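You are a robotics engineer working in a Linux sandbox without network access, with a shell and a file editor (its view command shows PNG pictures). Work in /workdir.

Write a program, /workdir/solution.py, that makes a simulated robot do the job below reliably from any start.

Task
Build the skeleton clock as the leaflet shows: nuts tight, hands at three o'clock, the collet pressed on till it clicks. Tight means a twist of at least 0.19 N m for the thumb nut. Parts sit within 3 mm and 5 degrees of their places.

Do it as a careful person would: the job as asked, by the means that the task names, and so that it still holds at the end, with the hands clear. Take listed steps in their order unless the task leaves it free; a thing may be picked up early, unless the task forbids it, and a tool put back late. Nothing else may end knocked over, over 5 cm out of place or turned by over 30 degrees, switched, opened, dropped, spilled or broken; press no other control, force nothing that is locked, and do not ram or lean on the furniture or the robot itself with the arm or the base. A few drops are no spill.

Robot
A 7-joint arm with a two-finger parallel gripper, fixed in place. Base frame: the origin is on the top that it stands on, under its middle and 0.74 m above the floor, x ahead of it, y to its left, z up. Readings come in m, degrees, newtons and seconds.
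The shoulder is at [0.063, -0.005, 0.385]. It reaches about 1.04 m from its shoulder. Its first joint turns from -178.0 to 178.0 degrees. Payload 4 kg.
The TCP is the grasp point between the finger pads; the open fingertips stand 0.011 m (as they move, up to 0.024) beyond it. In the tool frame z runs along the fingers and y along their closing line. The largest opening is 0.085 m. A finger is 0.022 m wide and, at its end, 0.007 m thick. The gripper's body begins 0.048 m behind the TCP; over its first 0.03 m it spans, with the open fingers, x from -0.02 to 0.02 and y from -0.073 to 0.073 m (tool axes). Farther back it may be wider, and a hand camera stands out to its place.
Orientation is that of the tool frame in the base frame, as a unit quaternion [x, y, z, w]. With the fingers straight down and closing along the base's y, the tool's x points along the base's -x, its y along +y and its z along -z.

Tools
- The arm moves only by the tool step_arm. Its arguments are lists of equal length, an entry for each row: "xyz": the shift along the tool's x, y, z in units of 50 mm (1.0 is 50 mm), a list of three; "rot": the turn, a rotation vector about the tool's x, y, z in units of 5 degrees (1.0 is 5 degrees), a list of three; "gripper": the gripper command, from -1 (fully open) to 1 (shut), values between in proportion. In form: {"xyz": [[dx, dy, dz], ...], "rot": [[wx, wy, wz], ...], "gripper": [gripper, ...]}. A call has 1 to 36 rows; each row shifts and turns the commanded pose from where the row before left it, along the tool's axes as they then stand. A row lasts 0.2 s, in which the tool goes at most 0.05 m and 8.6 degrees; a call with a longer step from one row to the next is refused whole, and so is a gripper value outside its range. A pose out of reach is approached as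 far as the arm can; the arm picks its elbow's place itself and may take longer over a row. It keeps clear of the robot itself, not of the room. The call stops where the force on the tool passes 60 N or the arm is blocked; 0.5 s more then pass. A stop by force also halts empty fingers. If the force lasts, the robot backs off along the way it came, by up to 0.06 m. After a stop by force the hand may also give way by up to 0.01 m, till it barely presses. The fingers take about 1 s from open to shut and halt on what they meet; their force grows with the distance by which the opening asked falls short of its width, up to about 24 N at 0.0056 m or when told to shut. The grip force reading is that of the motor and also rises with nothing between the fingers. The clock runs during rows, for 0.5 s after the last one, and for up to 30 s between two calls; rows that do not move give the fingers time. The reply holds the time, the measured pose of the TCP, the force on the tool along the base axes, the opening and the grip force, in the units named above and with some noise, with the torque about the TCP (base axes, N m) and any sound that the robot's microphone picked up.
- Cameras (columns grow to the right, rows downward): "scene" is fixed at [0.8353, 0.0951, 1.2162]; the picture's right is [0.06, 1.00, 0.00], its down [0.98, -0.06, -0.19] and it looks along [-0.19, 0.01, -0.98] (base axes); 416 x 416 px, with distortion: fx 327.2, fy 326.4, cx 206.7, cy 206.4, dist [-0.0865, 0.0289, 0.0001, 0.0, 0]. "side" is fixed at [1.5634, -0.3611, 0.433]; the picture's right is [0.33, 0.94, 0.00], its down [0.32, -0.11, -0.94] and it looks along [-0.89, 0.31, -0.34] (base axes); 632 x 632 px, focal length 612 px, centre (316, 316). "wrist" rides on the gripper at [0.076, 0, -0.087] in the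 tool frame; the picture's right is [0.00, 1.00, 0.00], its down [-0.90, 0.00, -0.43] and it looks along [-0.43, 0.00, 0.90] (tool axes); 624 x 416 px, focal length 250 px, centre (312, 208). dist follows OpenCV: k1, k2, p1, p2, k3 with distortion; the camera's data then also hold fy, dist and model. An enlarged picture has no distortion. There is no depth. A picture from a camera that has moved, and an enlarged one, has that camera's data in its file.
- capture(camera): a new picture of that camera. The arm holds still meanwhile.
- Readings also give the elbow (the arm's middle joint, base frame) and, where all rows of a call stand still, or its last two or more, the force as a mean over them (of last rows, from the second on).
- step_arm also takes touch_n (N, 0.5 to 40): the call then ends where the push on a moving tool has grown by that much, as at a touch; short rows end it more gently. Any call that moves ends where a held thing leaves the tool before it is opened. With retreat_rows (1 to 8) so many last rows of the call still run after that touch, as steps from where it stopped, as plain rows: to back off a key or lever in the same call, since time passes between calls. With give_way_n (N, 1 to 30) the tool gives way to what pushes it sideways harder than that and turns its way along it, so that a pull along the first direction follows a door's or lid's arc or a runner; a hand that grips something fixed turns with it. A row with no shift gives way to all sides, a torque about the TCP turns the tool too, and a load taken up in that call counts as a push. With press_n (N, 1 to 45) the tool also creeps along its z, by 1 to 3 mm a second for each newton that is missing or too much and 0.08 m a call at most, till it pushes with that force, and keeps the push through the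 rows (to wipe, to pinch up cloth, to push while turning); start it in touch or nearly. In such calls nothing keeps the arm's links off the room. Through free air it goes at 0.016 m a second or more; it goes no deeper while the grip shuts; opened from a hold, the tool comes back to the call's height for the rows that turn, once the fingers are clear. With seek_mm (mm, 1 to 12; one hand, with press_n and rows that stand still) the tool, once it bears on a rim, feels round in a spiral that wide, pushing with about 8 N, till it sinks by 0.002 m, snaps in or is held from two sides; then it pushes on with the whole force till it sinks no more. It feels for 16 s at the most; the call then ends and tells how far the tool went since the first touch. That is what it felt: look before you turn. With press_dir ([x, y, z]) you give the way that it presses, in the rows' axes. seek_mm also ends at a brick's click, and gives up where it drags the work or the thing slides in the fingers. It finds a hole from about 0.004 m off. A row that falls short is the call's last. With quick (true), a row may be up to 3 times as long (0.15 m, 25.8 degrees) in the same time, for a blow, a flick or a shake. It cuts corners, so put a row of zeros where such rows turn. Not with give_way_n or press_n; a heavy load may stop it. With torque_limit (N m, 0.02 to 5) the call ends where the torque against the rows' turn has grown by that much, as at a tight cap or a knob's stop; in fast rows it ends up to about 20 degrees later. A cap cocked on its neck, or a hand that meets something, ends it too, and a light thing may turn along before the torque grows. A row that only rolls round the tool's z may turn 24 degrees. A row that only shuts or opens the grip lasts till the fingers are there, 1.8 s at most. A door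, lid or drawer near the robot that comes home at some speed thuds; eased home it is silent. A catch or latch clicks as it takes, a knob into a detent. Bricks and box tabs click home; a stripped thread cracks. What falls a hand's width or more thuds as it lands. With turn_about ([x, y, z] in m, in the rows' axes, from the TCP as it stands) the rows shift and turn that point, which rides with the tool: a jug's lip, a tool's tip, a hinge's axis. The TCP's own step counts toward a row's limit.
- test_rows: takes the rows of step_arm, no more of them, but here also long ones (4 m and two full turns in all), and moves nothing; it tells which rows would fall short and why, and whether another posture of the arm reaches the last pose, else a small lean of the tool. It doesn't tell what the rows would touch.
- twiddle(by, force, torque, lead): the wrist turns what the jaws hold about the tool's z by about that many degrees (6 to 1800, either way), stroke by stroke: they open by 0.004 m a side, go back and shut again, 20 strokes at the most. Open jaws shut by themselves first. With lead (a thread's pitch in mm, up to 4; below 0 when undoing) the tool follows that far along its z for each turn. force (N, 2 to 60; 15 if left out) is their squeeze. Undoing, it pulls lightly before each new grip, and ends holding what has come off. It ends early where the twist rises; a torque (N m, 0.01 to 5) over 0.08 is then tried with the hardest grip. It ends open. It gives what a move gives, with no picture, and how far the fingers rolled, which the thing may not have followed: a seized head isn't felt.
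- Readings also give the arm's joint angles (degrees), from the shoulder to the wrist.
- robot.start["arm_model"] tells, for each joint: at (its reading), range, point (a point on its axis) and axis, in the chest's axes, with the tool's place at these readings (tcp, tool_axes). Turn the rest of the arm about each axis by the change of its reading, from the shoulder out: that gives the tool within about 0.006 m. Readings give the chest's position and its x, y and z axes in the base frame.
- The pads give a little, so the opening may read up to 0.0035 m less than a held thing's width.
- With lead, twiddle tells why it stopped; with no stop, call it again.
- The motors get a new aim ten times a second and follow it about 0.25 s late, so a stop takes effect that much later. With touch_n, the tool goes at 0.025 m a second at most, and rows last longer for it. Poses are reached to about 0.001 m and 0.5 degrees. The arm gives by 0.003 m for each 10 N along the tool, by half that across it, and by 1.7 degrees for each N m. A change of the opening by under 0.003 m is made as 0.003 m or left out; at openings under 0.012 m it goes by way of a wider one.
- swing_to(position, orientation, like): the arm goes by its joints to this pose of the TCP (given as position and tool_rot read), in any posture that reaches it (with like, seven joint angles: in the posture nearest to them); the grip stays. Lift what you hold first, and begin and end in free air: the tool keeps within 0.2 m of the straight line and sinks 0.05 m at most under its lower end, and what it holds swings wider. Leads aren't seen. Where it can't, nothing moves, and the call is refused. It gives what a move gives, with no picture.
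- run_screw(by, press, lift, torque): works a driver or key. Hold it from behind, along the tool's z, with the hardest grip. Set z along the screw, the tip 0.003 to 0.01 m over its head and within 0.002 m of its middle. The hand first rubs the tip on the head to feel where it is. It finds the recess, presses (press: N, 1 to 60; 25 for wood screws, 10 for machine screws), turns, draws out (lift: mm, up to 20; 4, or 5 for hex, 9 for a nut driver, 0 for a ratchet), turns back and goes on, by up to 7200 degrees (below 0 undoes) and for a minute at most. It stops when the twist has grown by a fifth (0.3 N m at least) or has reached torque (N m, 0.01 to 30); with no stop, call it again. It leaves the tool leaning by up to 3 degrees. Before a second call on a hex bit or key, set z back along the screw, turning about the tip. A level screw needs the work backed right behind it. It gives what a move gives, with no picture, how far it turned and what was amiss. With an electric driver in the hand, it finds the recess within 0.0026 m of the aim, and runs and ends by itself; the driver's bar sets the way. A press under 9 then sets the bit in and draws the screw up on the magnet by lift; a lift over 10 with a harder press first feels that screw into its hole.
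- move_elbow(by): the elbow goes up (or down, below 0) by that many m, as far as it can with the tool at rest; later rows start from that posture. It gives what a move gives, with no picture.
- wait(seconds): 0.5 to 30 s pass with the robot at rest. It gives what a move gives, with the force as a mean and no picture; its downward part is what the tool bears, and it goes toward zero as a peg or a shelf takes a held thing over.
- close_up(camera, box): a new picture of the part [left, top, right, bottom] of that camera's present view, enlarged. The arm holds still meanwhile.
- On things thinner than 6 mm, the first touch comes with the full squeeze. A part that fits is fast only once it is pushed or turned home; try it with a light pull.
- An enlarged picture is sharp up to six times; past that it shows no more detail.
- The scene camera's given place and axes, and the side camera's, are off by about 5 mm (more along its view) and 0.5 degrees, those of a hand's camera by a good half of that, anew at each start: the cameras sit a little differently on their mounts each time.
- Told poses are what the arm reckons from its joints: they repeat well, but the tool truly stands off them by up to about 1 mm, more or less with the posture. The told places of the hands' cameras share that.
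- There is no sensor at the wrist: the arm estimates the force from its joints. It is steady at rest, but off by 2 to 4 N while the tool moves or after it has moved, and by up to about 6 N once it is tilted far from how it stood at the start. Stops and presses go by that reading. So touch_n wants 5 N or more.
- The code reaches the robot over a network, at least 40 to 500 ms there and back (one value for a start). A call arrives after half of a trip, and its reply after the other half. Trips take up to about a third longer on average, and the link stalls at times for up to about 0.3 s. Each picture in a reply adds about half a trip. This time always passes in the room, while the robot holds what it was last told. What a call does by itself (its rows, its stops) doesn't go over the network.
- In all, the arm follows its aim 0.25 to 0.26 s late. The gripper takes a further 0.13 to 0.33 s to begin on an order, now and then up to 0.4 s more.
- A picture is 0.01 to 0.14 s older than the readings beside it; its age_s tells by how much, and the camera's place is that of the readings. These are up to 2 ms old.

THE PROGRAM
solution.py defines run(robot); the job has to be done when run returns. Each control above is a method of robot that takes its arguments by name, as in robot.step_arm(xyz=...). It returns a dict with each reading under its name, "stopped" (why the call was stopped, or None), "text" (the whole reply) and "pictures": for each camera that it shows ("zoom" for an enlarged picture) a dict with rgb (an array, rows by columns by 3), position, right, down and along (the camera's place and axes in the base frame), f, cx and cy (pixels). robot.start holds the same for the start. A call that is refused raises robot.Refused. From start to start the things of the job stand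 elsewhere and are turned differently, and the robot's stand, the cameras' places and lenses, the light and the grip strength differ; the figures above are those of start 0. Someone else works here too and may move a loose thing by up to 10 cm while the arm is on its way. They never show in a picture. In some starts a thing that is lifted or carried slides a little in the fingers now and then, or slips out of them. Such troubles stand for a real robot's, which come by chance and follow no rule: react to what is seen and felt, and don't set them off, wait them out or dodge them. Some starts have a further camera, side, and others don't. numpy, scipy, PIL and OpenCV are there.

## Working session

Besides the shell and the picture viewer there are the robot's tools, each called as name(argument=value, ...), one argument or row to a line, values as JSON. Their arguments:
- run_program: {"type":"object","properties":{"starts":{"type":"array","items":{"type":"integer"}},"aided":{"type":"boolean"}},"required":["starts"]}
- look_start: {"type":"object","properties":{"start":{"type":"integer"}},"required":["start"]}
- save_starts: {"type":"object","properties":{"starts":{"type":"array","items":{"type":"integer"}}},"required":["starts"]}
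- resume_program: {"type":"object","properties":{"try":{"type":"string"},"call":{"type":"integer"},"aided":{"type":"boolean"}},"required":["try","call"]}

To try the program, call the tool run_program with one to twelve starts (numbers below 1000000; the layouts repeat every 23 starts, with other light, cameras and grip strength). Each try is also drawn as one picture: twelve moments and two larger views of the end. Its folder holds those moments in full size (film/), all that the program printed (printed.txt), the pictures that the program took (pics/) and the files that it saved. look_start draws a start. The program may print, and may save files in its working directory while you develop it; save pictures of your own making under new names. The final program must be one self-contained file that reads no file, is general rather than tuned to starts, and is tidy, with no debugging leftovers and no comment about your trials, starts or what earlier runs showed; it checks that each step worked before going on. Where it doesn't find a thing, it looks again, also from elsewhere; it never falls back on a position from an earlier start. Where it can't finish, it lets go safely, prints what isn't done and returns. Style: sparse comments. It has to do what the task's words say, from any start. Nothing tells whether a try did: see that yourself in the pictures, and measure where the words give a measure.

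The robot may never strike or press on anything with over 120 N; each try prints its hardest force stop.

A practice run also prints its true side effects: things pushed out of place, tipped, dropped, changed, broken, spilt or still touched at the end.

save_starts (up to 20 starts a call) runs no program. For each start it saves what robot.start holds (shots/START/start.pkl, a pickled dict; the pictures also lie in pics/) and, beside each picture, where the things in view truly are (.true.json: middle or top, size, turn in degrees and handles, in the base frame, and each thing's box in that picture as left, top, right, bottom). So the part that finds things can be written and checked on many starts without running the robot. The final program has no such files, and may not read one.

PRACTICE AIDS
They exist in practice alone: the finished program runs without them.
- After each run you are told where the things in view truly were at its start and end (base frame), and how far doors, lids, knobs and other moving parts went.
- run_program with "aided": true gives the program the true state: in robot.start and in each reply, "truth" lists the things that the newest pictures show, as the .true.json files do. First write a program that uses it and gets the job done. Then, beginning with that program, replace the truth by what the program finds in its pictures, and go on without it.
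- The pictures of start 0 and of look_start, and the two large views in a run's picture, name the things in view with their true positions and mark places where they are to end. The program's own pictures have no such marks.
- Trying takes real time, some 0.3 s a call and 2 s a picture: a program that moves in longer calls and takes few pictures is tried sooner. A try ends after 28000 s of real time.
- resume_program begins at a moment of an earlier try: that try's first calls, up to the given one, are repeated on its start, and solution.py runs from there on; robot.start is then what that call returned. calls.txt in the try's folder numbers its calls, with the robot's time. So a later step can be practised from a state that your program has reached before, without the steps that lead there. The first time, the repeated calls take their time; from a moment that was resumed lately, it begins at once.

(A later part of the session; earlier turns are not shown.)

View /workdir/tmp/m.png

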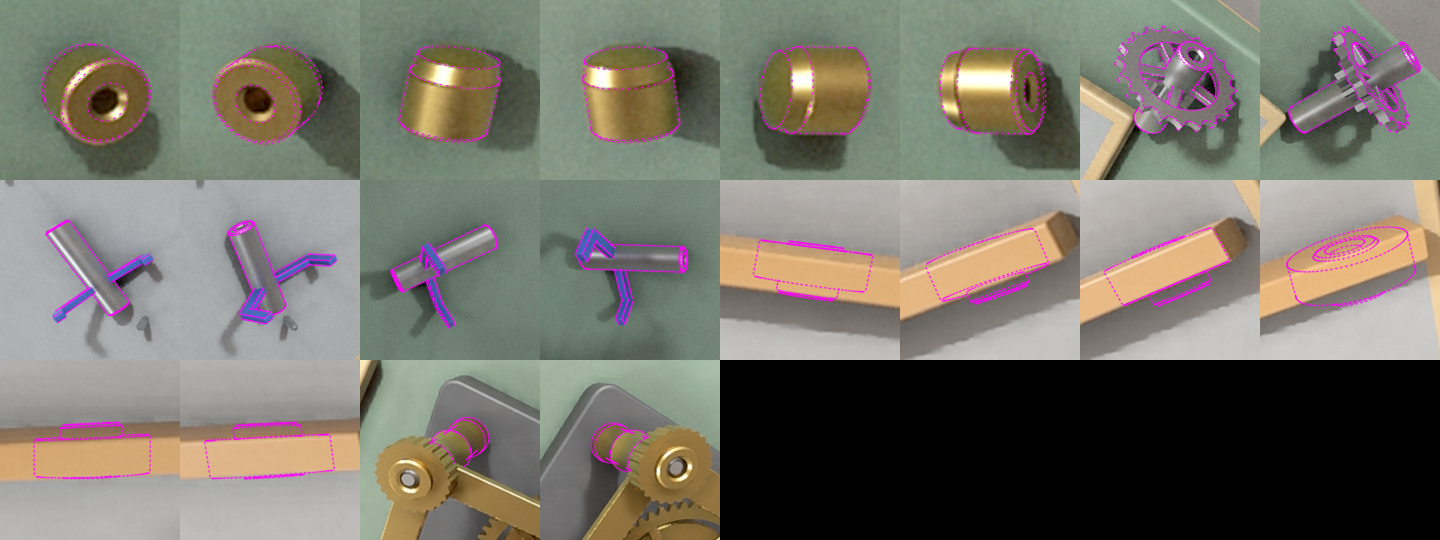

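```bash
cd /workdir && wc -l src/* && cat src/a_shapes*
```

```text
  368 src/a_shapes.py
  483 src/b_vision.py
  238 src/c_arm.py
  255 src/d_plan.py
  372 src/e_bench.py
  293 src/f_job.py
    8 src/z_run.py
 2017 total
"""Builds the skeleton clock. Lengths are in mm, angles in degrees, poses are 4x4 matrices."""
from collections import Counter, namedtuple
from contextlib import suppress
from functools import cached_property, lru_cache, partial
from itertools import dropwhile, islice, product
from operator import itemgetter

import cv2
import numpy as np
from scipy.spatial import ConvexHull
from scipy.spatial.distance import cdist
from scipy.spatial.transform import Rotation

cv2.setNumThreads(1)
inv, norm = np.linalg.inv, np.linalg.norm
UP = np.array([0.0, 0.0, 1.0])


# ---------------------------------------------------------------- poses

def at(x=0.0, y=0.0, z=0.0):
    T = np.eye(4)
    T[:3, 3] = x, y, z
    return T


def frame(R, p=(0, 0, 0)):
    T = at(*p)
    T[:3, :3] = R
    return T


def hinge(i, j, angle):
    T, c, s = np.eye(4), np.cos(np.radians(angle)), np.sin(np.radians(angle))
    T[i, i], T[i, j], T[j, i], T[j, j] = c, -s, s, c
    return T


def rx(angle):
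    return hinge(1, 2, angle)


def ry(angle):
    return hinge(2, 0, angle)


def rz(angle):
    return hinge(0, 1, angle)


def rotor(vector):
    return frame(Rotation.from_rotvec(vector, degrees=True).as_matrix())


def rotvec(T):
    return Rotation.from_matrix(T[:3, :3]).as_rotvec(degrees=True)


def carry(T, points):
    return np.asarray(points) @ T[:3, :3].T + T[:3, 3]


def wrap(angle, period=360):
    return (angle + period / 2) % period - period / 2


def bearing(v):
    return np.degrees(np.arctan2(v[1], v[0]))


def lean(T):
    return np.degrees(np.arccos(np.clip(T[2, 2], -1, 1)))


def yaw(T):
    return bearing((T[0, 0] + T[1, 1], T[1, 0] - T[0, 1]))


def levelled(T):
    return at(*T[:3, 3]) @ rz(yaw(T))


def midway(A, B):
    return at(*(B[:3, 3] - A[:3, 3]) / 2) @ A @ rotor(rotvec(inv(A) @ B) / 2)


def flat(v):
    return norm(np.asarray(v)[..., :2], axis=-1)


def spaced(a, b, gap, least=1):
    n = max(least, round(norm(np.subtract(b, a)) / gap))
    return a + np.outer((np.arange(n) + 0.5) / n, np.subtract(b, a))


def circle(n):
    angles = (np.arange(n) + 0.5) * 2 * np.pi / n
    return np.c_[np.cos(angles), np.sin(angles), np.zeros(n)]


# ---------------------------------------------------------------- shapes

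class Shape:
    """A body of turned and extruded pieces: its edges, its bulk and points on its skin.

    grain is the size of a pixel at which it is searched for, tint weighs log(r, g, b) so that
    its tinted pieces stand out, and period is the turn about z after which it looks the same.
    Plain steel has no tint; gloss is the share of it that may mirror the colours around.
    """
    SKIN = 0.12

    def __init__(self, grain, tint, period=360, pitch=1.4, gloss=0.2):
        self.grain, self.tint, self.period, self.pitch, self.gloss = grain, tint, period, pitch, gloss
        self.edges, self.walls, self.cloud = np.zeros((0, 8)), np.zeros((0, 5)), np.zeros((0, 4))
        self.tubes, self.blocks = np.zeros((0, 6)), []

    def add_edges(self, points, tangents, pixels=(0, 99)):
        """pixels is the range of pixel sizes at which these edges show."""
        rows = np.c_[points, np.broadcast_to(tangents, points.shape), np.tile(pixels, (len(points), 1))]
        self.edges = np.r_[self.edges, rows]

    def add_loop(self, corners, pixels=(0, 99)):
        for a, b in zip(corners, np.roll(corners, -1, 0)):
            self.add_edges(spaced(a, b, self.pitch), (b - a) / norm(b - a), pixels)

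    def add_skin(self, points, tinted):
        self.cloud = np.r_[self.cloud, np.c_[points, np.full(len(points), tinted)]]

    def lathe(self, profile, centre=(0, 0), bore=0.0, tinted=True, teeth=0.0):
        """Adds a turned piece; the profile lists (r, z) from its foot round the outside to its top."""
        e, widest = self.SKIN, max(r for r, z in profile)
        for r, z in profile:
            if r:
                ring = circle(max(12, round(2 * np.pi * r / self.pitch)))
                self.add_edges(ring * r + (*centre, z), np.cross(UP, ring), (teeth * (r == widest), r / 2.5))
        for (r0, z0), (r1, z1) in zip(profile, profile[1:]):
            for r, z in np.r_[[(r1, z1)], spaced((r0, z0), (r1, z1), self.pitch)]:
                self.add_skin(circle(max(4, round(6 * r / self.pitch))) * r + (*centre, z), tinted)
            if z1 - z0 > 1:
                self.tubes = np.r_[self.tubes, [(*centre, bore and bore + e, min(r0, r1) - e, z0 + e, z1 - e)]]
                if not teeth:
                    heights = spaced((r0, z0), (r1, z1), self.pitch, least=3)
                    self.walls = np.r_[self.walls, [(*centre, z, r, (r1 - r0) / (z1 - z0)) for r, z in heights]]
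        return self

    def block(self, outline, z0, z1):
        """Adds the bulk of a convex outline that runs anticlockwise."""
        sides = np.roll(outline, -1, 0) - outline
        out = np.c_[sides[:, 1], -sides[:, 0]] / norm(sides, axis=1)[:, None]
        normals = np.r_[np.c_[out, np.zeros(len(out))], [UP, -UP]]
        self.blocks.append((normals, np.r_[(out * outline).sum(1), z1, -z0] - self.SKIN))
        return normals[:-2, :2], (out * outline).sum(1)

    def slab(self, outline, z0, z1, tinted=True, seams=()):
        outline = np.array(outline, float)
        normals, offsets = self.block(outline, z0, z1)
        gap = self.pitch
        for i, (a, b) in enumerate(zip(outline, np.roll(outline, -1, 0))):
            for z in (z0, z1):
                self.add_skin(np.r_[[(*a, z)], spaced((*a, z), (*b, z), gap)], tinted)
                if i not in seams:
                    self.add_edges(spaced((*a, z), (*b, z), self.pitch), (*(b - a) / norm(b - a), 0))
        grid = np.mgrid[tuple(slice(a, b, gap) for a, b in zip(outline.min(0), outline.max(0)))].reshape(2, -1).T
        grid = grid[(grid @ normals.T < offsets).all(1)]
        self.add_skin(np.c_[grid, np.full(len(grid), z1)], tinted)
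        return self

    def bar(self, a, b, half, z0, z1, tinted=True, seams=(1, 3)):
        a, b = np.array(a, float), np.array(b, float)
        side = np.array([b[1] - a[1], a[0] - b[0]]) * half / norm(b - a)
        return self.slab([a + side, b + side, b - side, a - side], z0, z1, tinted, seams)

    def finish(self):
        """Drops the edges that are buried where two pieces join."""
        P, e = self.edges[:, :3], 3 * self.SKIN
        x, y, inner, outer, z0, z1 = self.tubes.T
        r = np.hypot(P[:, :1] - x, P[:, 1:2] - y)
        level = (P[:, 2:] > z0 - e) & (P[:, 2:] < z1 + e)
        joined = (level & (r > inner + e) & (r < outer - e) & (r > 0.8 * outer)).any(1)
        for normals, offsets in self.blocks:
            slack = P @ normals.T - offsets
            joined |= (slack[:, :-2] < -e).all(1) & (slack[:, -2:] < e).all(1) & ~self.in_bore(r, level)
        self.edges = self.edges[~joined]
        low, high = self.cloud[:, :3].min(0), self.cloud[:, :3].max(0)
        self.middle, self.painted = (low + high) / 2, self.cloud[self.cloud[:, 3] >= bool(self.tint), :3]
        self.radius = norm(self.cloud[:, :3] - self.middle, axis=1).max()
        return self

    def in_bore(self, r, level):
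        return (level & (self.tubes[:, 2] > 0) & (r < self.tubes[:, 2] + 1.2)).any(1)

    def outline(self, eye, pixel):
        """The points and tangents of the edges and silhouettes that show from eye at that pixel size."""
        stride = max(1, round(1.6 * pixel / self.pitch))
        walls = self.walls[self.walls[:, 3] > 2.5 * pixel][::stride]
        edges = self.edges[(self.edges[:, 6] <= pixel) & (pixel < self.edges[:, 7])][::stride]
        x, y, z, r, slope = walls.T
        cosine = (r + slope * (eye[2] - z)) / np.hypot(eye[0] - x, eye[1] - y)
        spread, toward = np.arccos(np.clip(cosine, -1, 1)), np.arctan2(eye[1] - y, eye[0] - x)
        keep = np.tile(np.abs(cosine) < 0.97, 2)
        angle = np.r_[toward + spread, toward - spread][keep]
        x, y, z, r, slope = np.tile(walls, (2, 1))[keep].T
        rim = np.c_[x + r * np.cos(angle), y + r * np.sin(angle), z]
        along = np.cross(np.c_[np.cos(angle), np.sin(angle), -slope], rim - eye)
        points = np.r_[edges[:, :3], rim]
        tangents = np.r_[edges[:, 3:6], along / norm(along, axis=1)[:, None]]
        shown = ~self.hides(points, eye, pixel)
        return points[shown], tangents[shown]

    def hides(self, P, eye, pixel=0.0):
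        D = eye - P + 1e-9
        x, y, inner, outer, z0, z1 = self.tubes[self.tubes[:, 3] > 2 * pixel].T
        qx, qy, dx, dy = P[:, :1] - x, P[:, 1:2] - y, D[:, :1], D[:, 1:2]
        a, b, c = dx * dx + dy * dy, qx * dx + qy * dy, qx * qx + qy * qy
        root = np.sqrt(np.maximum(b * b - a * (c - outer ** 2), 0))
        t0, t1 = (z0 - P[:, 2:]) / D[:, 2:], (z1 - P[:, 2:]) / D[:, 2:]
        lo = np.maximum(np.maximum(np.minimum(t0, t1), 0), (-b - root) / a)
        hi = np.minimum(np.minimum(np.maximum(t0, t1), 1), (-b + root) / a)
        hidden = ((lo < hi) & (np.maximum((a * lo + 2 * b) * lo, (a * hi + 2 * b) * hi) + c > inner ** 2)).any(1)
        for normals, offsets in self.blocks:
            rate = normals @ D.T + 1e-12
            t = (offsets[:, None] - normals @ P.T) / rate
            hidden |= np.where(rate < 0, t, 0).max(0, initial=0) < np.where(rate > 0, t, 1).min(0, initial=1)
        return hidden


# ---------------------------------------------------------------- the kit

BRASS, BLUE, GREY = (1.0, 0, -1.0), (-1.0, 0, 1.0), (2.0, -4.0, 2.0)
DARK, WHITE = (-0.55,) * 3, (0.8,) * 3
STUDS = [(-58, 90), (58, 90), (-58, -80), (58, -80)]
CENTRE, BARREL, THIRD, ESCAPE, ANCHOR, POST = (0, 0), (0, -44), (23.8, 30.6), (0, 54.8), (0, 90), (0, 140)
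SLATE_TOP, PLATE_TOP, TRAY_TOP, PLATE_REST, COLLET_TOP = 16.0, 68.0, 9.0, 21.0, 13.2
TRAY, GEAR_PERIOD = np.array([140, 160]), 72


def sleeve(r, height, mouth=3.1, bevel=0.6):
    return [(mouth, 0), (r - bevel, 0), (r, bevel), (r, height - bevel), (r - bevel, height), (mouth, height)]


def washer(inner, outer, z0, z1):
    return [(inner, z0), (outer, z0), (outer, z1), (inner, z1)]


def slate_shape():
    s = Shape(7.0, DARK, pitch=2.5)
    right = [(75.5, -99.2), (75.5, 113), (33.4, 167.8), (20.6, 172.6)]
    s.slab(right + [(-x, y) for x, y in right[::-1]], 0, 15.1)
    for spot in STUDS:
        s.lathe([(2.8, 16), (2.8, 67.5)], spot, tinted=False)
        s.lathe([(2.95, 67.5), (2.95, 78), (2, 79)], spot, tinted=False)
    for spot, top in ((CENTRE, 108), (BARREL, 77), (THIRD, 71), (ESCAPE, 71), (ANCHOR, 71), (POST, 68)):
        s.lathe([(1.95, 16), (1.95, top - 1.7), (1, top)], spot, tinted=False)
    return s.lathe([(7.3, 16), (7.3, 34), (0, 34)], POST, tinted=False).finish()


def gear_shape(inner, outer, z, tint, drum=False):
    s = Shape(1.2, tint, GEAR_PERIOD).lathe(sleeve(6, 47), bore=2.3, tinted=False)
    s.lathe(washer(inner, outer + 0.7, z, z + 3), bore=inner, teeth=0.7)
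    for angle in range(0, 360, GEAR_PERIOD):
        s.bar(*carry(rz(angle), [(6, 0, 0), (inner, 0, 0)])[:, :2], 1.8, z, z + 3)
    if drum:
        return s.lathe(washer(0, 26.8, 1.3, 13.3)).finish()
    return s.lathe(washer(0, 8.5, z - 7.5, z - 1), tinted=False, teeth=99).finish()


def escape_shape():
    s = gear_shape(14.6, 20, 30.5, None)
    tooth = [(16, 19.5), (23, 19.6), (30, 22), (34, 19.5)]
    for angle, z in product(range(0, 360, 18), (30.3, 33.8)):
        corners = [carry(rz(angle + a), (r, 0, z)) for a, r in tooth]
        for a, b in zip(corners, corners[1:]):
            s.add_edges(spaced(a, b, s.pitch), (b - a) / norm(b - a), (0, 0.7))
    return s


def anchor_shape():
    s = Shape(1.2, BLUE).lathe(sleeve(6, 47), bore=2.3, tinted=False)
    for side in (-1, 1):
        s.bar((side * 5, -2), (side * 22.7, -8.8), 2.35, 30.5, 33.5)
        s.bar((side * 22.7, -6.8), (side * 22.4, -21.6), 2.3, 30.5, 33.5, seams=(3,))
    return s.finish()


def hand_shape(root, wide, half, tip):
    s = Shape(1.2, BLUE).lathe(sleeve(7, 10), bore=2.3).bar((0, 6.5), (0, root + 2), 1.8, 0, 1.5)
    return s.slab([(0, root), (half, wide), (0, tip), (-half, wide)], 0, 1.5).finish()


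def ring_shape():
    s = Shape(3.3, WHITE, pitch=2.0).lathe(washer(50.7, 69, 7.4, 10.5), bore=50.7)
    s.lathe(sleeve(9, 10.2), bore=2.3, tinted=False).lathe(sleeve(7.5, 10.2), BARREL, 2.3, tinted=False)
    for a, b in (((8.5, 0), (50.7, 0)), ((-8.5, 0), (-50.7, 0)), ((0, -8.5), (0, -37))):
        s.bar(a, b, 3, 7.5, 9.5, tinted=False)
    return s.finish()


def plate_shape():
    s = Shape(3.3, BRASS, pitch=2.0)
    for spot in STUDS:
        s.lathe(washer(4.1, 9, 0, 4), spot, 3.4)
    for spot in (CENTRE, BARREL, THIRD, ESCAPE, ANCHOR):
        s.lathe(washer(2.8, 8.5, 0, 4), spot, 2.6)
    a, b, c, d = STUDS
    for ends in ((a, b), (c, d), (a, c), (b, d)):
        s.bar(*ends, 5.6, 0, 4)
    return s.bar((0, -80), ANCHOR, 6, 0, 4).bar((0, 30.6), (58, 30.6), 6, 0, 4).finish()


def pillar_shape():
    half = [(4.2, 0), (7.9, 0), (7.9, 5.1), (6.4, 5.3), (6.4, 19.8), (7.9, 24)]
    s = Shape(1.0, BRASS, period=0).lathe(half + [(r, 48 - z) for r, z in half[-2::-1]], bore=3.35)
    s.edges = s.edges[np.abs(flat(s.edges) - 6.4) > 0.1]
    return s.finish()


def nut_shape():
    profile = [(3.1, 1), (4.1, 0), (6.1, 0), (6.7, 0.6), *washer(6.7, 12.4, 3, 11.1), (6.1, 11.7), (4.1, 11.7), (3.1, 10.7)]
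    return Shape(1.0, BRASS, period=0, pitch=1.0).lathe(profile, bore=3.1).finish()


def bell_shape():
    s = Shape(1.0, None, period=0, gloss=0.65)
    s.lathe([(24, 0), (25.7, 0.5), (25.2, 5), (23, 10.5), (19, 15), (12.5, 18.5), (7, 20)])
    angles = np.radians(np.linspace(2, 74, 44))
    r, z = 25.7 * np.cos(angles) ** 0.87, 20.5 * np.sin(angles) ** 0.87
    s.edges, s.walls = s.edges[s.edges[:, 2] < 1], np.c_[0 * r, 0 * r, z, r, np.gradient(r, z)]
    return s.lathe([(7, 20), (7, 27.4), (6.35, 28), (3.25, 28)], bore=2.3).finish()


def collet_shape():
    profile = [(3.1, 0), (6.3, 0), (6.9, 0.6), (6.9, 9.2), (6.2, 12.2), (0, COLLET_TOP)]
    return Shape(0.8, BRASS, period=0, pitch=1.0).lathe(profile).finish()


def tray_shape():
    s = Shape(8.0, GREY, period=180, pitch=4.0)
    corners = np.array([(1, -1), (1, 1), (-1, 1), (-1, -1)])
    s.add_loop(np.c_[corners * (TRAY - 6), np.full(4, TRAY_TOP + 0.4)], (0, 3))
    return s.slab(corners * TRAY, 0, TRAY_TOP).finish()


def rack_shape():
    s = Shape(3.3, BRASS, period=180, pitch=2.0)
    for y in (-63, 71):
        s.bar((-72.5, y), (72.5, y), 4, TRAY_TOP, PLATE_REST, seams=())
    return s.finish()


def leaflet_shape():
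    s = Shape(12.0, WHITE, pitch=9.0)
    corners = carry(rx(60), [(-214, 0, 0), (214, 0, 0), (214, 304, 0), (-214, 304, 0)])
    s.add_loop(corners)
    for start in np.linspace(corners[0], corners[3], 36):
        s.add_skin(np.linspace(start, start + (428, 0, 0), 50), True)
    return s.finish()


SHAPES = {
    'slate': slate_shape(), 'leaflet': leaflet_shape(), 'tray': tray_shape(), 'rack': rack_shape(),
    'plate': plate_shape(), 'ring': ring_shape(),
    'barrel': gear_shape(29.5, 35, 13.8, BRASS, drum=True), 'copper gear': gear_shape(24.5, 30, 20.5, BRASS),
    'brass gear': gear_shape(19.5, 25, 25.5, BRASS), 'escape gear': escape_shape(),
    'anchor': anchor_shape(), 'bell': bell_shape(),
    'hour hand': hand_shape(20.9, 27, 6.5, 38), 'minute hand': hand_shape(42.8, 48.9, 3.9, 60),
    'pillar': pillar_shape(), 'nut': nut_shape(), 'collet': collet_shape(),
    'peg': Shape(0.6, None, period=0, pitch=0.7).lathe([(1.9, 0), (1.9, 12.5), (1, 14)]).finish(),
}
```

```bash
cd /workdir && cat src/b_vision*
```

```text
# ---------------------------------------------------------------- seeing

class Picture:
    """A picture with its camera; blockers are the (shape, pose) pairs known to stand in view."""

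    def __init__(self, rgb, f, centre, T, blockers=()):
        self.rgb, self.f, self.centre, self.T, self.blockers = rgb, f, np.array(centre, float), T, list(blockers)
        self.sizes, self.tints, self.claimed = {}, {}, np.zeros(rgb.shape[:2], bool)

    @classmethod
    def taken(cls, shot):
        u, _, v = np.linalg.svd(np.array([shot['right'], shot['down'], shot['along']]).T)
        T = frame(u @ v, 1000 * np.array(shot['position']))
        return cls(shot['rgb'], shot['f'], (shot['cx'] - 0.5, shot['cy'] - 0.5), T)

    def project(self, points):
        q = (np.asarray(points) - self.T[:3, 3]) @ self.T[:3, :3]
        return q[..., :2] / np.maximum(q[..., 2:], 1) * self.f + self.centre

    def depth(self, points):
        return (np.asarray(points) - self.T[:3, 3]) @ self.T[:3, 2]

    def meet(self, uv, height):
        """Where a pixel's ray comes down to that height."""
        ray = self.T[:3, :3] @ (*(uv - self.centre) / self.f, 1)
        return self.T[:3, 3] + ray * (height - self.T[2, 3]) / min(ray[2], -0.05)

    def value(self, image, points):
        uv = self.project(points)
        u, v = np.round(uv * self.shows(uv)[:, None]).astype(int).T
        return image[v, u] * self.shows(uv)

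    def copy(self):
        return Picture(self.rgb, self.f, self.centre, self.T, self.blockers)

    def shows(self, uv, rim=3):
        return ((uv >= rim) & (uv < np.array(self.rgb.shape[1::-1]) - rim - 1)).all(-1)

    def scaled(self, point, grain):
        """The picture shrunk so that a pixel is about grain wide at point."""
        k = min(0, round(3 * np.log2(max(self.depth(point), 30) / self.f / grain)))
        if k not in self.sizes:
            scale = 2 ** (k / 3)
            rgb = cv2.resize(self.rgb, None, fx=scale, fy=scale, interpolation=cv2.INTER_AREA)
            self.sizes[k] = Picture(rgb, self.f * scale, (self.centre + 0.5) * scale - 0.5, self.T)
            self.sizes[k].blank(self.claimed)
        self.sizes[k].T, self.sizes[k].blockers = self.T, self.blockers
        return self.sizes[k]

    def blank(self, mask):
        if mask.any():
            self.claimed |= cv2.resize(np.uint8(mask), self.rgb.shape[1::-1], interpolation=cv2.INTER_NEAREST) > 0
            for view in self.sizes.values():
                view.blank(self.claimed)

    def claim(self, shape, T):
        """Takes the pixels of a thing that is found out of later searches."""
        view = self.scaled(carry(T, shape.middle), shape.pitch * 0.7)
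        self.blank(cv2.dilate(view.stencil(carry(T, shape.cloud[:, :3])), np.ones((5, 5) if shape.pitch < 3 else (2, 2), np.uint8)))

    def claim_hull(self, points):
        hull = cv2.convexHull(np.int32(np.clip(self.project(points), -9999, 9999)))
        self.blank(cv2.fillConvexPoly(np.zeros(self.claimed.shape, np.uint8), hull, 1))

    @cached_property
    def tone(self):
        """Colours with the shadows lifted and the hues weighed up."""
        tone = cv2.GaussianBlur(16 * np.sqrt(self.rgb + np.float32(10)), (0, 0), 0.8)
        return (1.22 * tone - 0.64 * tone.mean(2, keepdims=True)).astype(np.float32)

    @cached_property
    def green(self):
        """The pixels of the table's green, lit or in shadow."""
        level = np.log(cv2.GaussianBlur(self.rgb, (3, 3), 0.6) + np.float32(8))
        return (level @ np.float32(GREY) < -0.4) & (level[..., 1] > level[..., 0] - 0.03)

    @cached_property
    def coloured(self):
        return np.float32(self.green | (self.tinted(BRASS) > 0.5))

    @property
    def gradients(self):
        return cv2.Sobel(self.tone, -1, 1, 0, scale=1 / 8), cv2.Sobel(self.tone, -1, 0, 1, scale=1 / 8)

    @cached_property
    def field(self):
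        """The doubled direction of the edge at each pixel, of length 1 where it is plain."""
        gx, gy = self.gradients
        xx, yy, xy = (gx * gx).sum(2), (gy * gy).sum(2), (gx * gy).sum(2)
        return cv2.GaussianBlur(np.dstack([xx - yy, 2 * xy]) / (xx + yy + 4)[..., None], (0, 0), 0.9)

    def tinted(self, tint):
        if tint not in self.tints:
            level = np.log(self.rgb + np.float32(8)) @ np.float32(tint)
            usual = np.median(level[::4, ::4][~self.claimed[::4, ::4]] if not self.claimed[::4, ::4].all() else level)
            hued = tint in (BRASS, BLUE)
            self.tints[tint] = np.clip((level - np.clip(usual, -0.2, 0.2) - 0.2) / 0.45, 0, 1) if hued else level - usual
        return self.tints[tint]

    def outline(self, shape, T):
        """The shape's visible edge points, with their pixels and their normals in the picture."""
        eye = self.T[:3, 3]
        points, tangents = shape.outline(carry(inv(T), eye), self.depth(T[:3, 3]) / self.f)
        points = carry(T, points)
        uv = self.project(points)
        step = self.project(points + 0.1 * tangents @ T[:3, :3].T) - uv
        length = norm(step, axis=1)
        keep = self.shows(uv) & (length * self.depth(points) > 0.025 * self.f)
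        for other, where in self.blockers:
            if other is not shape or norm(where[:3, 3] - T[:3, 3]) > shape.radius:
                keep[keep] = ~other.hides(carry(inv(where), points[keep]), carry(inv(where), eye))
        return points[keep], uv[keep], step[keep, ::-1] * (-1, 1) / length[keep, None]

    def nearest_edges(self, uv, normals, spread):
        """For each point, the distance along its normal to the likeliest edge, and a weight."""
        reach = np.arange(-int(3 * spread) - 3, int(3 * spread) + 4)
        line = uv[:, None] + reach[:, None] * normals[:, None]
        aside = normals[:, None, ::-1] * (1, -1)
        profile = sum(cv2.remap(self.tone, np.float32(line + k * aside), None, cv2.INTER_LINEAR,
                                borderMode=cv2.BORDER_REPLICATE) for k in (-1.5, 0, 1.5)) / 3
        slope = norm(profile[:, 2:] - profile[:, :-2], axis=2) / 2
        a, b, c = slope[:, :-2], slope[:, 1:-1], slope[:, 2:]
        peak = (b >= a) & (b > c)
        offset = reach[2:-2] + peak * 0.5 * (a - c) / np.minimum(a - 2 * b + c, -1e-6)
        weight = peak * b * b / (b * b + 4) * np.exp(-0.5 * (offset / spread) ** 2)
        best = np.arange(len(uv)), weight.argmax(1)
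        return offset[best], weight[best]

    def stencil(self, points, corner=(0, 0), size=None):
        """The pixels that these skin points cover, in a window of the picture."""
        mask = np.zeros(size or self.rgb.shape[:2], np.uint8)
        u, v = np.round(self.project(points) - corner).astype(int).T
        inside = (u >= 0) & (v >= 0) & (u < mask.shape[1]) & (v < mask.shape[0])
        mask[v[inside], u[inside]] = 1
        return cv2.morphologyEx(mask, cv2.MORPH_CLOSE, np.ones((3, 3), np.uint8))


def window(image, corner, size):
    (u, v), (h, w) = corner, size
    part = np.zeros((h, w, *image.shape[2:]), image.dtype)
    seen = image[max(v, 0):max(v + h, 0), max(u, 0):max(u + w, 0)]
    part[max(-v, 0):max(-v, 0) + seen.shape[0], max(-u, 0):max(-u, 0) + seen.shape[1]] = seen
    return part


def likeness(view, shape, T, slide):
    """How well the picture shows the shape at T, for each shift of up to slide pixels."""
    points, uv, normals = view.outline(shape, T)
    if len(points) < 12:
        return np.zeros((2 * slide + 1, 2 * slide + 1))
    corner = np.floor(uv.min(0)).astype(int) - 5
    size = tuple(np.ceil(uv.max(0) - corner).astype(int)[::-1] + 6)
    area = corner - slide, np.add(size, 2 * slide)
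    pattern = np.zeros((*size, 2), np.float32)
    u, v = np.round(uv - corner).astype(int).T
    pattern[v, u] = np.c_[normals[:, 0] ** 2 - normals[:, 1] ** 2, 2 * normals.prod(1)]
    pattern /= max(pattern.any(2).sum(), 25)
    free = ~window(view.claimed, *area)
    edges = cv2.matchTemplate(window(view.field, *area) * free[..., None], pattern, cv2.TM_CCORR)
    inside = view.stencil(carry(T, shape.painted), corner, size)
    halo = cv2.dilate(inside, np.ones((11, 11), np.uint8)) - cv2.dilate(inside, np.ones((3, 3), np.uint8))
    inside, halo = (np.float32(mask / max(mask.sum(), 1)) for mask in (inside, halo))
    if shape.tint is None:
        within, around = (cv2.matchTemplate(window(view.coloured, *area), mask, cv2.TM_CCORR) for mask in (inside, halo))
        return 1.3 * edges - np.maximum(within - shape.gloss, 0) + 0.5 * np.maximum(around - within - 0.4, 0)
    contrast = cv2.matchTemplate(window(view.tinted(shape.tint), *area) * free, inside - halo, cv2.TM_CCORR)
    return 0.9 * edges + 0.5 * np.clip(contrast, -1, 1)


def search(picture, shape, poses, reach, coarse=1.0):
    """Slides each pose up to reach across the table; gives (score, pose), best first."""
    found = []
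    for T in poses:
        middle = carry(T, shape.middle)
        view = picture.scaled(middle, shape.grain * coarse)
        slide = int(reach * view.f / max(view.depth(middle), 30)) + 1
        scores = likeness(view, shape, T, slide)
        v, u = np.unravel_index(scores.argmax(), scores.shape)
        moved = view.meet(view.project(middle) + (u - slide, v - slide), middle[2])
        found.append((float(scores[v, u]), at(*moved - middle) @ T))
    return sorted(found, key=lambda pair: -pair[0])


def rate(pictures, shape, T, pixel=None):
    views = [picture.scaled(carry(T, shape.middle), pixel or shape.grain * 0.5) for picture in pictures]
    return float(np.mean([likeness(view, shape, T, 0).max() for view in views]))


def sharpness(pictures, shape, T):
    """How closely the shape's edges lie on those in the pictures."""
    views = [picture.scaled(T[:3, 3], 0.2) for picture in pictures]
    outlines = [(view, *view.outline(shape, T)[1:]) for view in views]
    weights = [view.nearest_edges(uv, normals, 0.9)[1] for view, uv, normals in outlines if len(uv)]
    return np.concatenate([[0], *weights]).mean()


def freedom(shifts, turns, T=np.eye(4)):
    """The motions that a fit may make, by their likely sizes along and about the axes of T."""
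    return np.kron(np.eye(2), T[:3, :3]) * np.r_[shifts, np.radians(turns)]


FLAT = freedom((10, 10, 0.01), (0.001, 0.001, 8))
UPRIGHT = freedom((10, 10, 6), (0.05, 0.05, 8))
TIPPED = freedom((10, 10, 0.01), (15, 15, 15))
LOOSE = freedom((10, 10, 8), (15, 15, 15))


def fit(pictures, shape, T, free, first=None, last=0.25, mount=None):
    """Draws the shape's edges onto those in the pictures, at pixel sizes from first down to last.
    With mount, the freedom of the camera on its mount, the pictures' cameras are corrected too."""
    first = first or shape.grain
    last = min(first, max(last, min(picture.depth(T[:3, 3]) / picture.f for picture in pictures)))
    basis = np.zeros((12, 12))
    basis[:6, :6], basis[6:, 6:] = free, 0 if mount is None else mount
    total = np.zeros(12)
    for pixel in np.geomspace(first, last, 1 + int(np.ceil(np.log2(first / last) - 0.2))):
        for spread in (2.0, 1.3, 1.0):
            middle = carry(T, shape.middle)
            H, b = np.eye(12), -total
            for picture in pictures:
                view = picture.scaled(middle, pixel)
                points, uv, normals = view.outline(shape, T)
                if len(points):
                    offset, weight = view.nearest_edges(uv, normals, spread)
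                    R, eye = view.T[:3, :3], view.T[:3, 3]
                    g = np.c_[normals * view.f, -(normals * (uv - view.centre)).sum(1)] @ R.T / view.depth(points)[:, None]
                    J = np.c_[g, np.cross(points - middle, g), -g @ R, -np.cross(points - eye, g) @ R] @ basis
                    weight = weight / (3 * spread ** 2)
                    H, b = H + J.T @ (J * weight[:, None]), b + J.T @ (weight * offset)
            x = np.linalg.solve(H, b)
            total, step = total + x, basis @ x
            T = at(*middle + step[:3]) @ rotor(np.degrees(step[3:6])) @ at(*-middle) @ T
            if mount is not None:
                for picture in pictures:
                    picture.T = picture.T @ at(*step[6:9]) @ rotor(np.degrees(step[9:]))
    return T


def spins(shape, coarse):
    step = np.degrees(2.5 * shape.grain * coarse / shape.radius)
    return np.arange(0, shape.period, step) if shape.period else [0]


def standing(shape, spot, coarse=1.0):
    """Upright poses at every turn that looks different, with the middle over spot."""
    return [at(*spot) @ rz(a) @ at(*-shape.middle * (1, 1, 0)) for a in spins(shape, coarse)]


def tumbled(shape, tilt, spin, count):
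    """The shape on the ground in that attitude, facing count ways."""
    T = ry(tilt) @ rz(spin) @ at(*-shape.middle)
    T = at(z=-carry(T, shape.cloud[::3, :3])[:, 2].min()) @ T
    return [rz(a) @ T @ rz(-a * (shape.period < 360)) for a in np.linspace(0, 360, max(1, round(count)), endpoint=False)]


@lru_cache(maxsize=None)
def lying_poses(shape):
    """The poses in which the shape lies still on a flat top, other than upright."""
    faces = ConvexHull(shape.cloud[:, :3] - shape.cloud[:, :3].mean(0)).equations
    downs, found = faces[np.argsort(-faces[:, 3]), :3], []
    if shape.period < 360:
        downs = np.c_[flat(downs), 0 * downs[:, 1], downs[:, 2]]
    for i, down in enumerate(downs):
        if down[2] > -0.99 and (downs[:i] @ down < 0.95).all():
            count = min(48, 14 + shape.radius) * (1 if shape.period == 360 else flat(down))
            found += tumbled(shape, np.degrees(np.arccos(-down[2])), -bearing(down), count)
    return np.array(found)


@lru_cache(maxsize=None)
def leaning_poses(shape):
    poses = [T for tilt in range(15, 180, 15) for spin in spins(shape, 9 if shape.period == GEAR_PERIOD else 2.2)
             for T in tumbled(shape, tilt, spin, 20 * np.sin(np.radians(tilt)))]
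    heights = np.array([carry(T, shape.middle)[2] for T in poses])
    return np.array(poses)[heights < max(0.55 * shape.radius, heights.min() + 8)]


def fallen_near(picture, shape, spot, reach):
    """The few likeliest poses of a thing that has fallen over near spot."""
    poses = []
    for attitudes, free, coarse in ((lying_poses, FLAT, 0.9), (leaning_poses, TIPPED, 1.4)):
        rough = []
        for _, T in search(picture, shape, at(*spot) @ attitudes(shape), reach, coarse):
            if len(rough) < 4 and all(T[:3, 2] @ other[:3, 2] < 0.93 for other in rough):
                rough.append(T)
        for T in rough:
            T = fit([picture], shape, T, free, coarse * shape.grain, 0.8 * shape.grain)
            if shape.period == GEAR_PERIOD:
                T = max((T @ rz(a) for a in range(0, GEAR_PERIOD, 4)), key=partial(rate, [picture], shape))
            poses.append(fit([picture], shape, T, TIPPED, 0.6 * shape.grain, 0.5))
    return poses


def stitched(tiles):
    """One picture from enlarged parts of a fixed camera's view."""
    corners = np.array([np.round(-tile.centre) for tile in tiles]).astype(int)
    size = corners.max(0) - corners.min(0) + tiles[0].rgb.shape[1::-1]
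    whole = Picture(np.zeros((size[1], size[0], 3), np.uint8), tiles[0].f, -corners.min(0), tiles[0].T)
    for tile in tiles:
        k = tile.f / whole.f
        back = np.c_[k * np.eye(2), tile.centre - k * whole.centre]
        cv2.warpAffine(tile.rgb, back, tuple(size), whole.rgb, cv2.INTER_LINEAR | cv2.WARP_INVERSE_MAP,
                       cv2.BORDER_TRANSPARENT)
    return whole


def promising(picture, shape, spot, reach):
    """Whether there is anything of the shape's colour around spot that is not yet accounted for."""
    view = picture.scaled(spot, shape.grain)
    if view.depth(spot) < 30:
        return False
    half = int((reach + 3) * view.f / view.depth(spot)) + 1
    area = np.round(view.project(spot + shape.middle[2] * UP)).astype(int) - half, (2 * half, 2 * half)
    if shape.tint is None:
        marks = norm(window(view.field, *area), axis=2) > 0.5
    else:
        marks = window(view.tinted(shape.tint), *area) > (0.8 if shape.tint in (BRASS, BLUE) else 0.3)
    return (marks & ~window(view.claimed, *area)).sum() > 30


def plain(name):
    """The score from which a thing of this kind counts as seen."""
    return 0.6 if SHAPES[name].tint else 0.33


def wrong_end(picture, T):
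    """Whether a collet at T shows a dark bore where its dome should be, or the other way round."""
    ray = picture.T[:3, 3] - T[:3, 3]
    facing = ray @ T[:3, 2] / norm(ray)
    face = np.concatenate([r * circle(6 * r + 1) for r in range(5)]) + (COLLET_TOP - 0.5) * (facing > 0) * UP
    light = picture.value(picture.rgb[..., 0], carry(T, face))
    return abs(facing) > 0.55 and (np.percentile(light, 3) < 0.42 * np.median(light)) == (facing > 0)


def credit(pictures, name, T):
    """The rating of a find, less what speaks against it: having fallen over, a wrong end, or brass where steel should be."""
    shape = SHAPES[name]
    score = rate(pictures, shape, T) - (0.15 if name == 'bell' else 0.04) * (lean(T) > 7)
    if name == 'collet':
        score -= 0.5 * np.mean([wrong_end(picture, T) for picture in pictures])
    if shape.tint is None:
        skin = carry(T, shape.cloud[::9, :3])
        score -= 0.8 * np.mean([picture.value(picture.tinted(BRASS), skin).mean() for picture in pictures])
    return score


def merit(pictures, name, T):
    """How well close pictures from several sides bear a find out; 1 is the least that will do."""
    scores = [credit([picture], name, T) / plain(name) for picture in pictures]
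    return 0.25 * (min(scores) + np.mean(scores)) + 1.3 * sharpness(pictures, SHAPES[name], T)


def likeliest(picture, name, spot, reach, fallen):
    """The score and the pose of what is most like that kind of thing near spot."""
    shape, spot, rated = SHAPES[name], np.array(spot), [(0, None)]
    if not promising(picture, shape, spot, reach):
        return rated[0]
    poses = standing(shape, spot)
    if name == 'leaflet':
        ray = (picture.T[:3, 3] - spot) / norm(picture.T[:3, 3] - spot)
        poses = [T for T in poses if (T @ rx(60))[:3, 2] @ ray > 0.25]
    poses = [fit([picture], shape, T, FLAT, shape.grain, shape.grain / 3)
             for score, T in search(picture, shape, poses, reach + 2)[:2] if score > 0.5 * plain(name)]
    if fallen and shape.radius < 50:
        poses += fallen_near(picture, shape, spot, reach + 2)
    for T in poses:
        in_view = picture.shows(picture.project(carry(T, shape.cloud[::9, :3]))).mean()
        rated.append((credit([picture], name, T) * in_view - 0.1 * (shape.tint is None and lean(T) > 7), T))
    return max(rated, key=itemgetter(0))


def grid_cells(picture, names, centre, radius):
    """Where to look for upright things within radius of centre: (name, spot, reach, weight)."""
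    grid = at(centre[0], centre[1], 7) @ rz(bearing(picture.T[:2, 0]))
    for name in sorted(set(names)):
        reach = int(np.clip(35 * SHAPES[name].grain, 35, 160))
        count = (radius + reach - 1) // (2 * reach)
        for x, y in 2 * reach * (np.indices((2 * count + 1,) * 2).reshape(2, -1).T - count):
            if np.hypot(x, y) < radius + reach:
                yield name, tuple(carry(grid, (x, y, 0))), reach, 1.0


def busy_spots(picture, centre, radius, tint=None):
    """The unclaimed patches of that tint that are richest in corners: (spot, how rich against the richest)."""
    view = picture.scaled(centre, 1.3)
    gx, gy = view.gradients
    counted = ~view.claimed & ~cv2.erode(np.uint8(view.green), np.ones((5, 5), np.uint8)).astype(bool)
    xx, yy, xy = (cv2.GaussianBlur(a.sum(2) * counted, (0, 0), 2) for a in (gx * gx, gy * gy, gx * gy))
    corners = np.sqrt(np.maximum((xx + yy) / 2 - np.hypot((xx - yy) / 2, xy), 0))
    if tint:
        corners *= cv2.dilate(np.float32(view.tinted(tint) > 0.7), np.ones((5, 5), np.uint8))
    busy, peaks = cv2.GaussianBlur(corners * ~view.claimed, (0, 0), 7), []
    while len(peaks) < (3 if tint == BLUE else 6) and busy.max() > (0.3 if tint else 1):
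        v, u = np.unravel_index(busy.argmax(), busy.shape)
        spot = view.meet(np.array([u, v]), 22) - 15 * UP
        if flat(spot - centre) < radius:
            peaks.append((spot, busy[v, u]))
        cv2.circle(busy, (int(u), int(v)), 20, 0, -1)
    return [(spot, richness / peaks[0][1]) for spot, richness in peaks]


def busy_cells(picture, names, centre, radius):
    """Where to look for things however they lie."""
    for name in sorted(set(names)):
        for spot, richness in busy_spots(picture, centre, radius, SHAPES[name].tint):
            yield name, tuple(spot), 24, richness ** (0.2 if SHAPES[name].tint else 1)


def discover(picture, names, cells, surplus, fallen=False):
    """Finds things of these kinds in the cells, the plainest first: (score, name, pose)."""
    def evidence(cell):
        return (cells[cell][0] * cell[3] - plain(cell[0]) - surplus) * np.sqrt(SHAPES[cell[0]].radius)

    cells, names, found = {cell: likeliest(picture, *cell[:3], fallen) for cell in cells}, list(names), []
    while cells and evidence(max(cells, key=evidence)) > 0:
        name = max(cells, key=evidence)[0]
        score, T = cells[max(cells, key=evidence)]
        found.append((score, name, T))
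        names.remove(name)
        picture.claim(SHAPES[name], T)
        for cell, (_, other) in list(cells.items()):
            if cell[0] not in names:
                del cells[cell]
            elif other is not None and flat(other[:, 3] - T[:, 3]) < SHAPES[name].radius + SHAPES[cell[0]].radius + 30:
                cells[cell] = likeliest(picture, *cell[:3], fallen)
    return found


def upright_near(picture, shape, spot, reach):
    coarse = min(1, 2.5 / shape.grain)
    T = search(picture, shape, standing(shape, spot, coarse), reach, coarse)[0][1]
    return fit([picture], shape, T, FLAT, shape.grain * coarse, 0.5)


def triangulate(pictures, shape, T):
    """The pose near T on which views from several sides agree."""
    middle = carry(T, shape.middle)
    A, b = 0.01 * np.eye(3), 0.01 * middle
    for picture in pictures:
        eye = picture.T[:3, 3]
        ray = carry(search(picture, shape, [T], 14, 0.7)[0][1], shape.middle) - eye
        across = np.eye(3) - np.outer(ray, ray) / (ray @ ray)
        A, b = A + across, b + across @ eye
    T = fit(pictures, shape, at(*np.linalg.solve(A, b) - middle) @ T, LOOSE, 0.7 * shape.grain)
    for over in (np.eye(4), rx(180)):
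        if lean(T @ over) < np.degrees(1.3 / shape.radius) + 1:
            T = fit(pictures, shape, levelled(T @ over) @ over, UPRIGHT, 0.5)
    if shape is SHAPES['nut']:
        T = max(T, fit(pictures, shape, T @ at(z=14.1) @ rx(180), UPRIGHT, 0.5), key=partial(sharpness, pictures, shape))
    return T


def register(pictures, shape, guess, mount):
    """The pose of a large flat thing in views from several sides, and the correction to the camera's seat."""
    def attempt(T):
        views = [picture.copy() for picture in pictures]
        T = fit(views, shape, T, FLAT, 2.5, 1.2)
        T = fit(views, shape, T, freedom((10, 10, 0.4), (0.03, 0.03, 5)), 3.0, mount=mount)
        return rate(views, shape, T, 0.7), T, inv(pictures[0].T) @ views[0].T

    turns = [guess @ rz(a) for a in (-2, 0, 2)]
    starts = [guess] + [search(picture, shape, turns, 50, 0.3)[0][1] for picture in pictures]
    best = max(map(attempt, starts), key=itemgetter(0))
    return max(best, *(attempt(at(*shift) @ best[1]) for shift in 5 * circle(6)), key=itemgetter(0))[1:]


def table_mask(picture, slate):
    """The pixels of the table's own colour, and those within its outline."""
    view = picture.scaled(slate[:3, 3], 5)
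    colour = np.log(view.rgb + np.float32(8))
    hue = colour - colour.mean(2, keepdims=True)
    uv = view.project(carry(slate, circle(60) * (100, 165, 0) + (0, 36, 0)))
    u, v = np.round(uv[view.shows(uv)]).astype(int).T
    alike = np.uint8(norm(hue - np.median(hue[v, u], axis=0), axis=2) < 0.09)
    alike = cv2.morphologyEx(alike, cv2.MORPH_OPEN, np.ones((5, 5), np.uint8))
    _, labels, stats, _ = cv2.connectedComponentsWithStats(cv2.dilate(alike, np.ones((9, 9), np.uint8)))
    within, areas = np.ones_like(alike), np.r_[0, stats[1:, cv2.CC_STAT_AREA]]
    if len(stats) > 1:
        hull = cv2.convexHull(cv2.findNonZero(np.uint8(areas[labels] > areas.max() / 25)))
        within = cv2.fillConvexPoly(0 * alike, hull, 1)
    return [cv2.resize(mask, picture.rgb.shape[1::-1], interpolation=cv2.INTER_NEAREST) > 0 for mask in (alike & within, within)]
```

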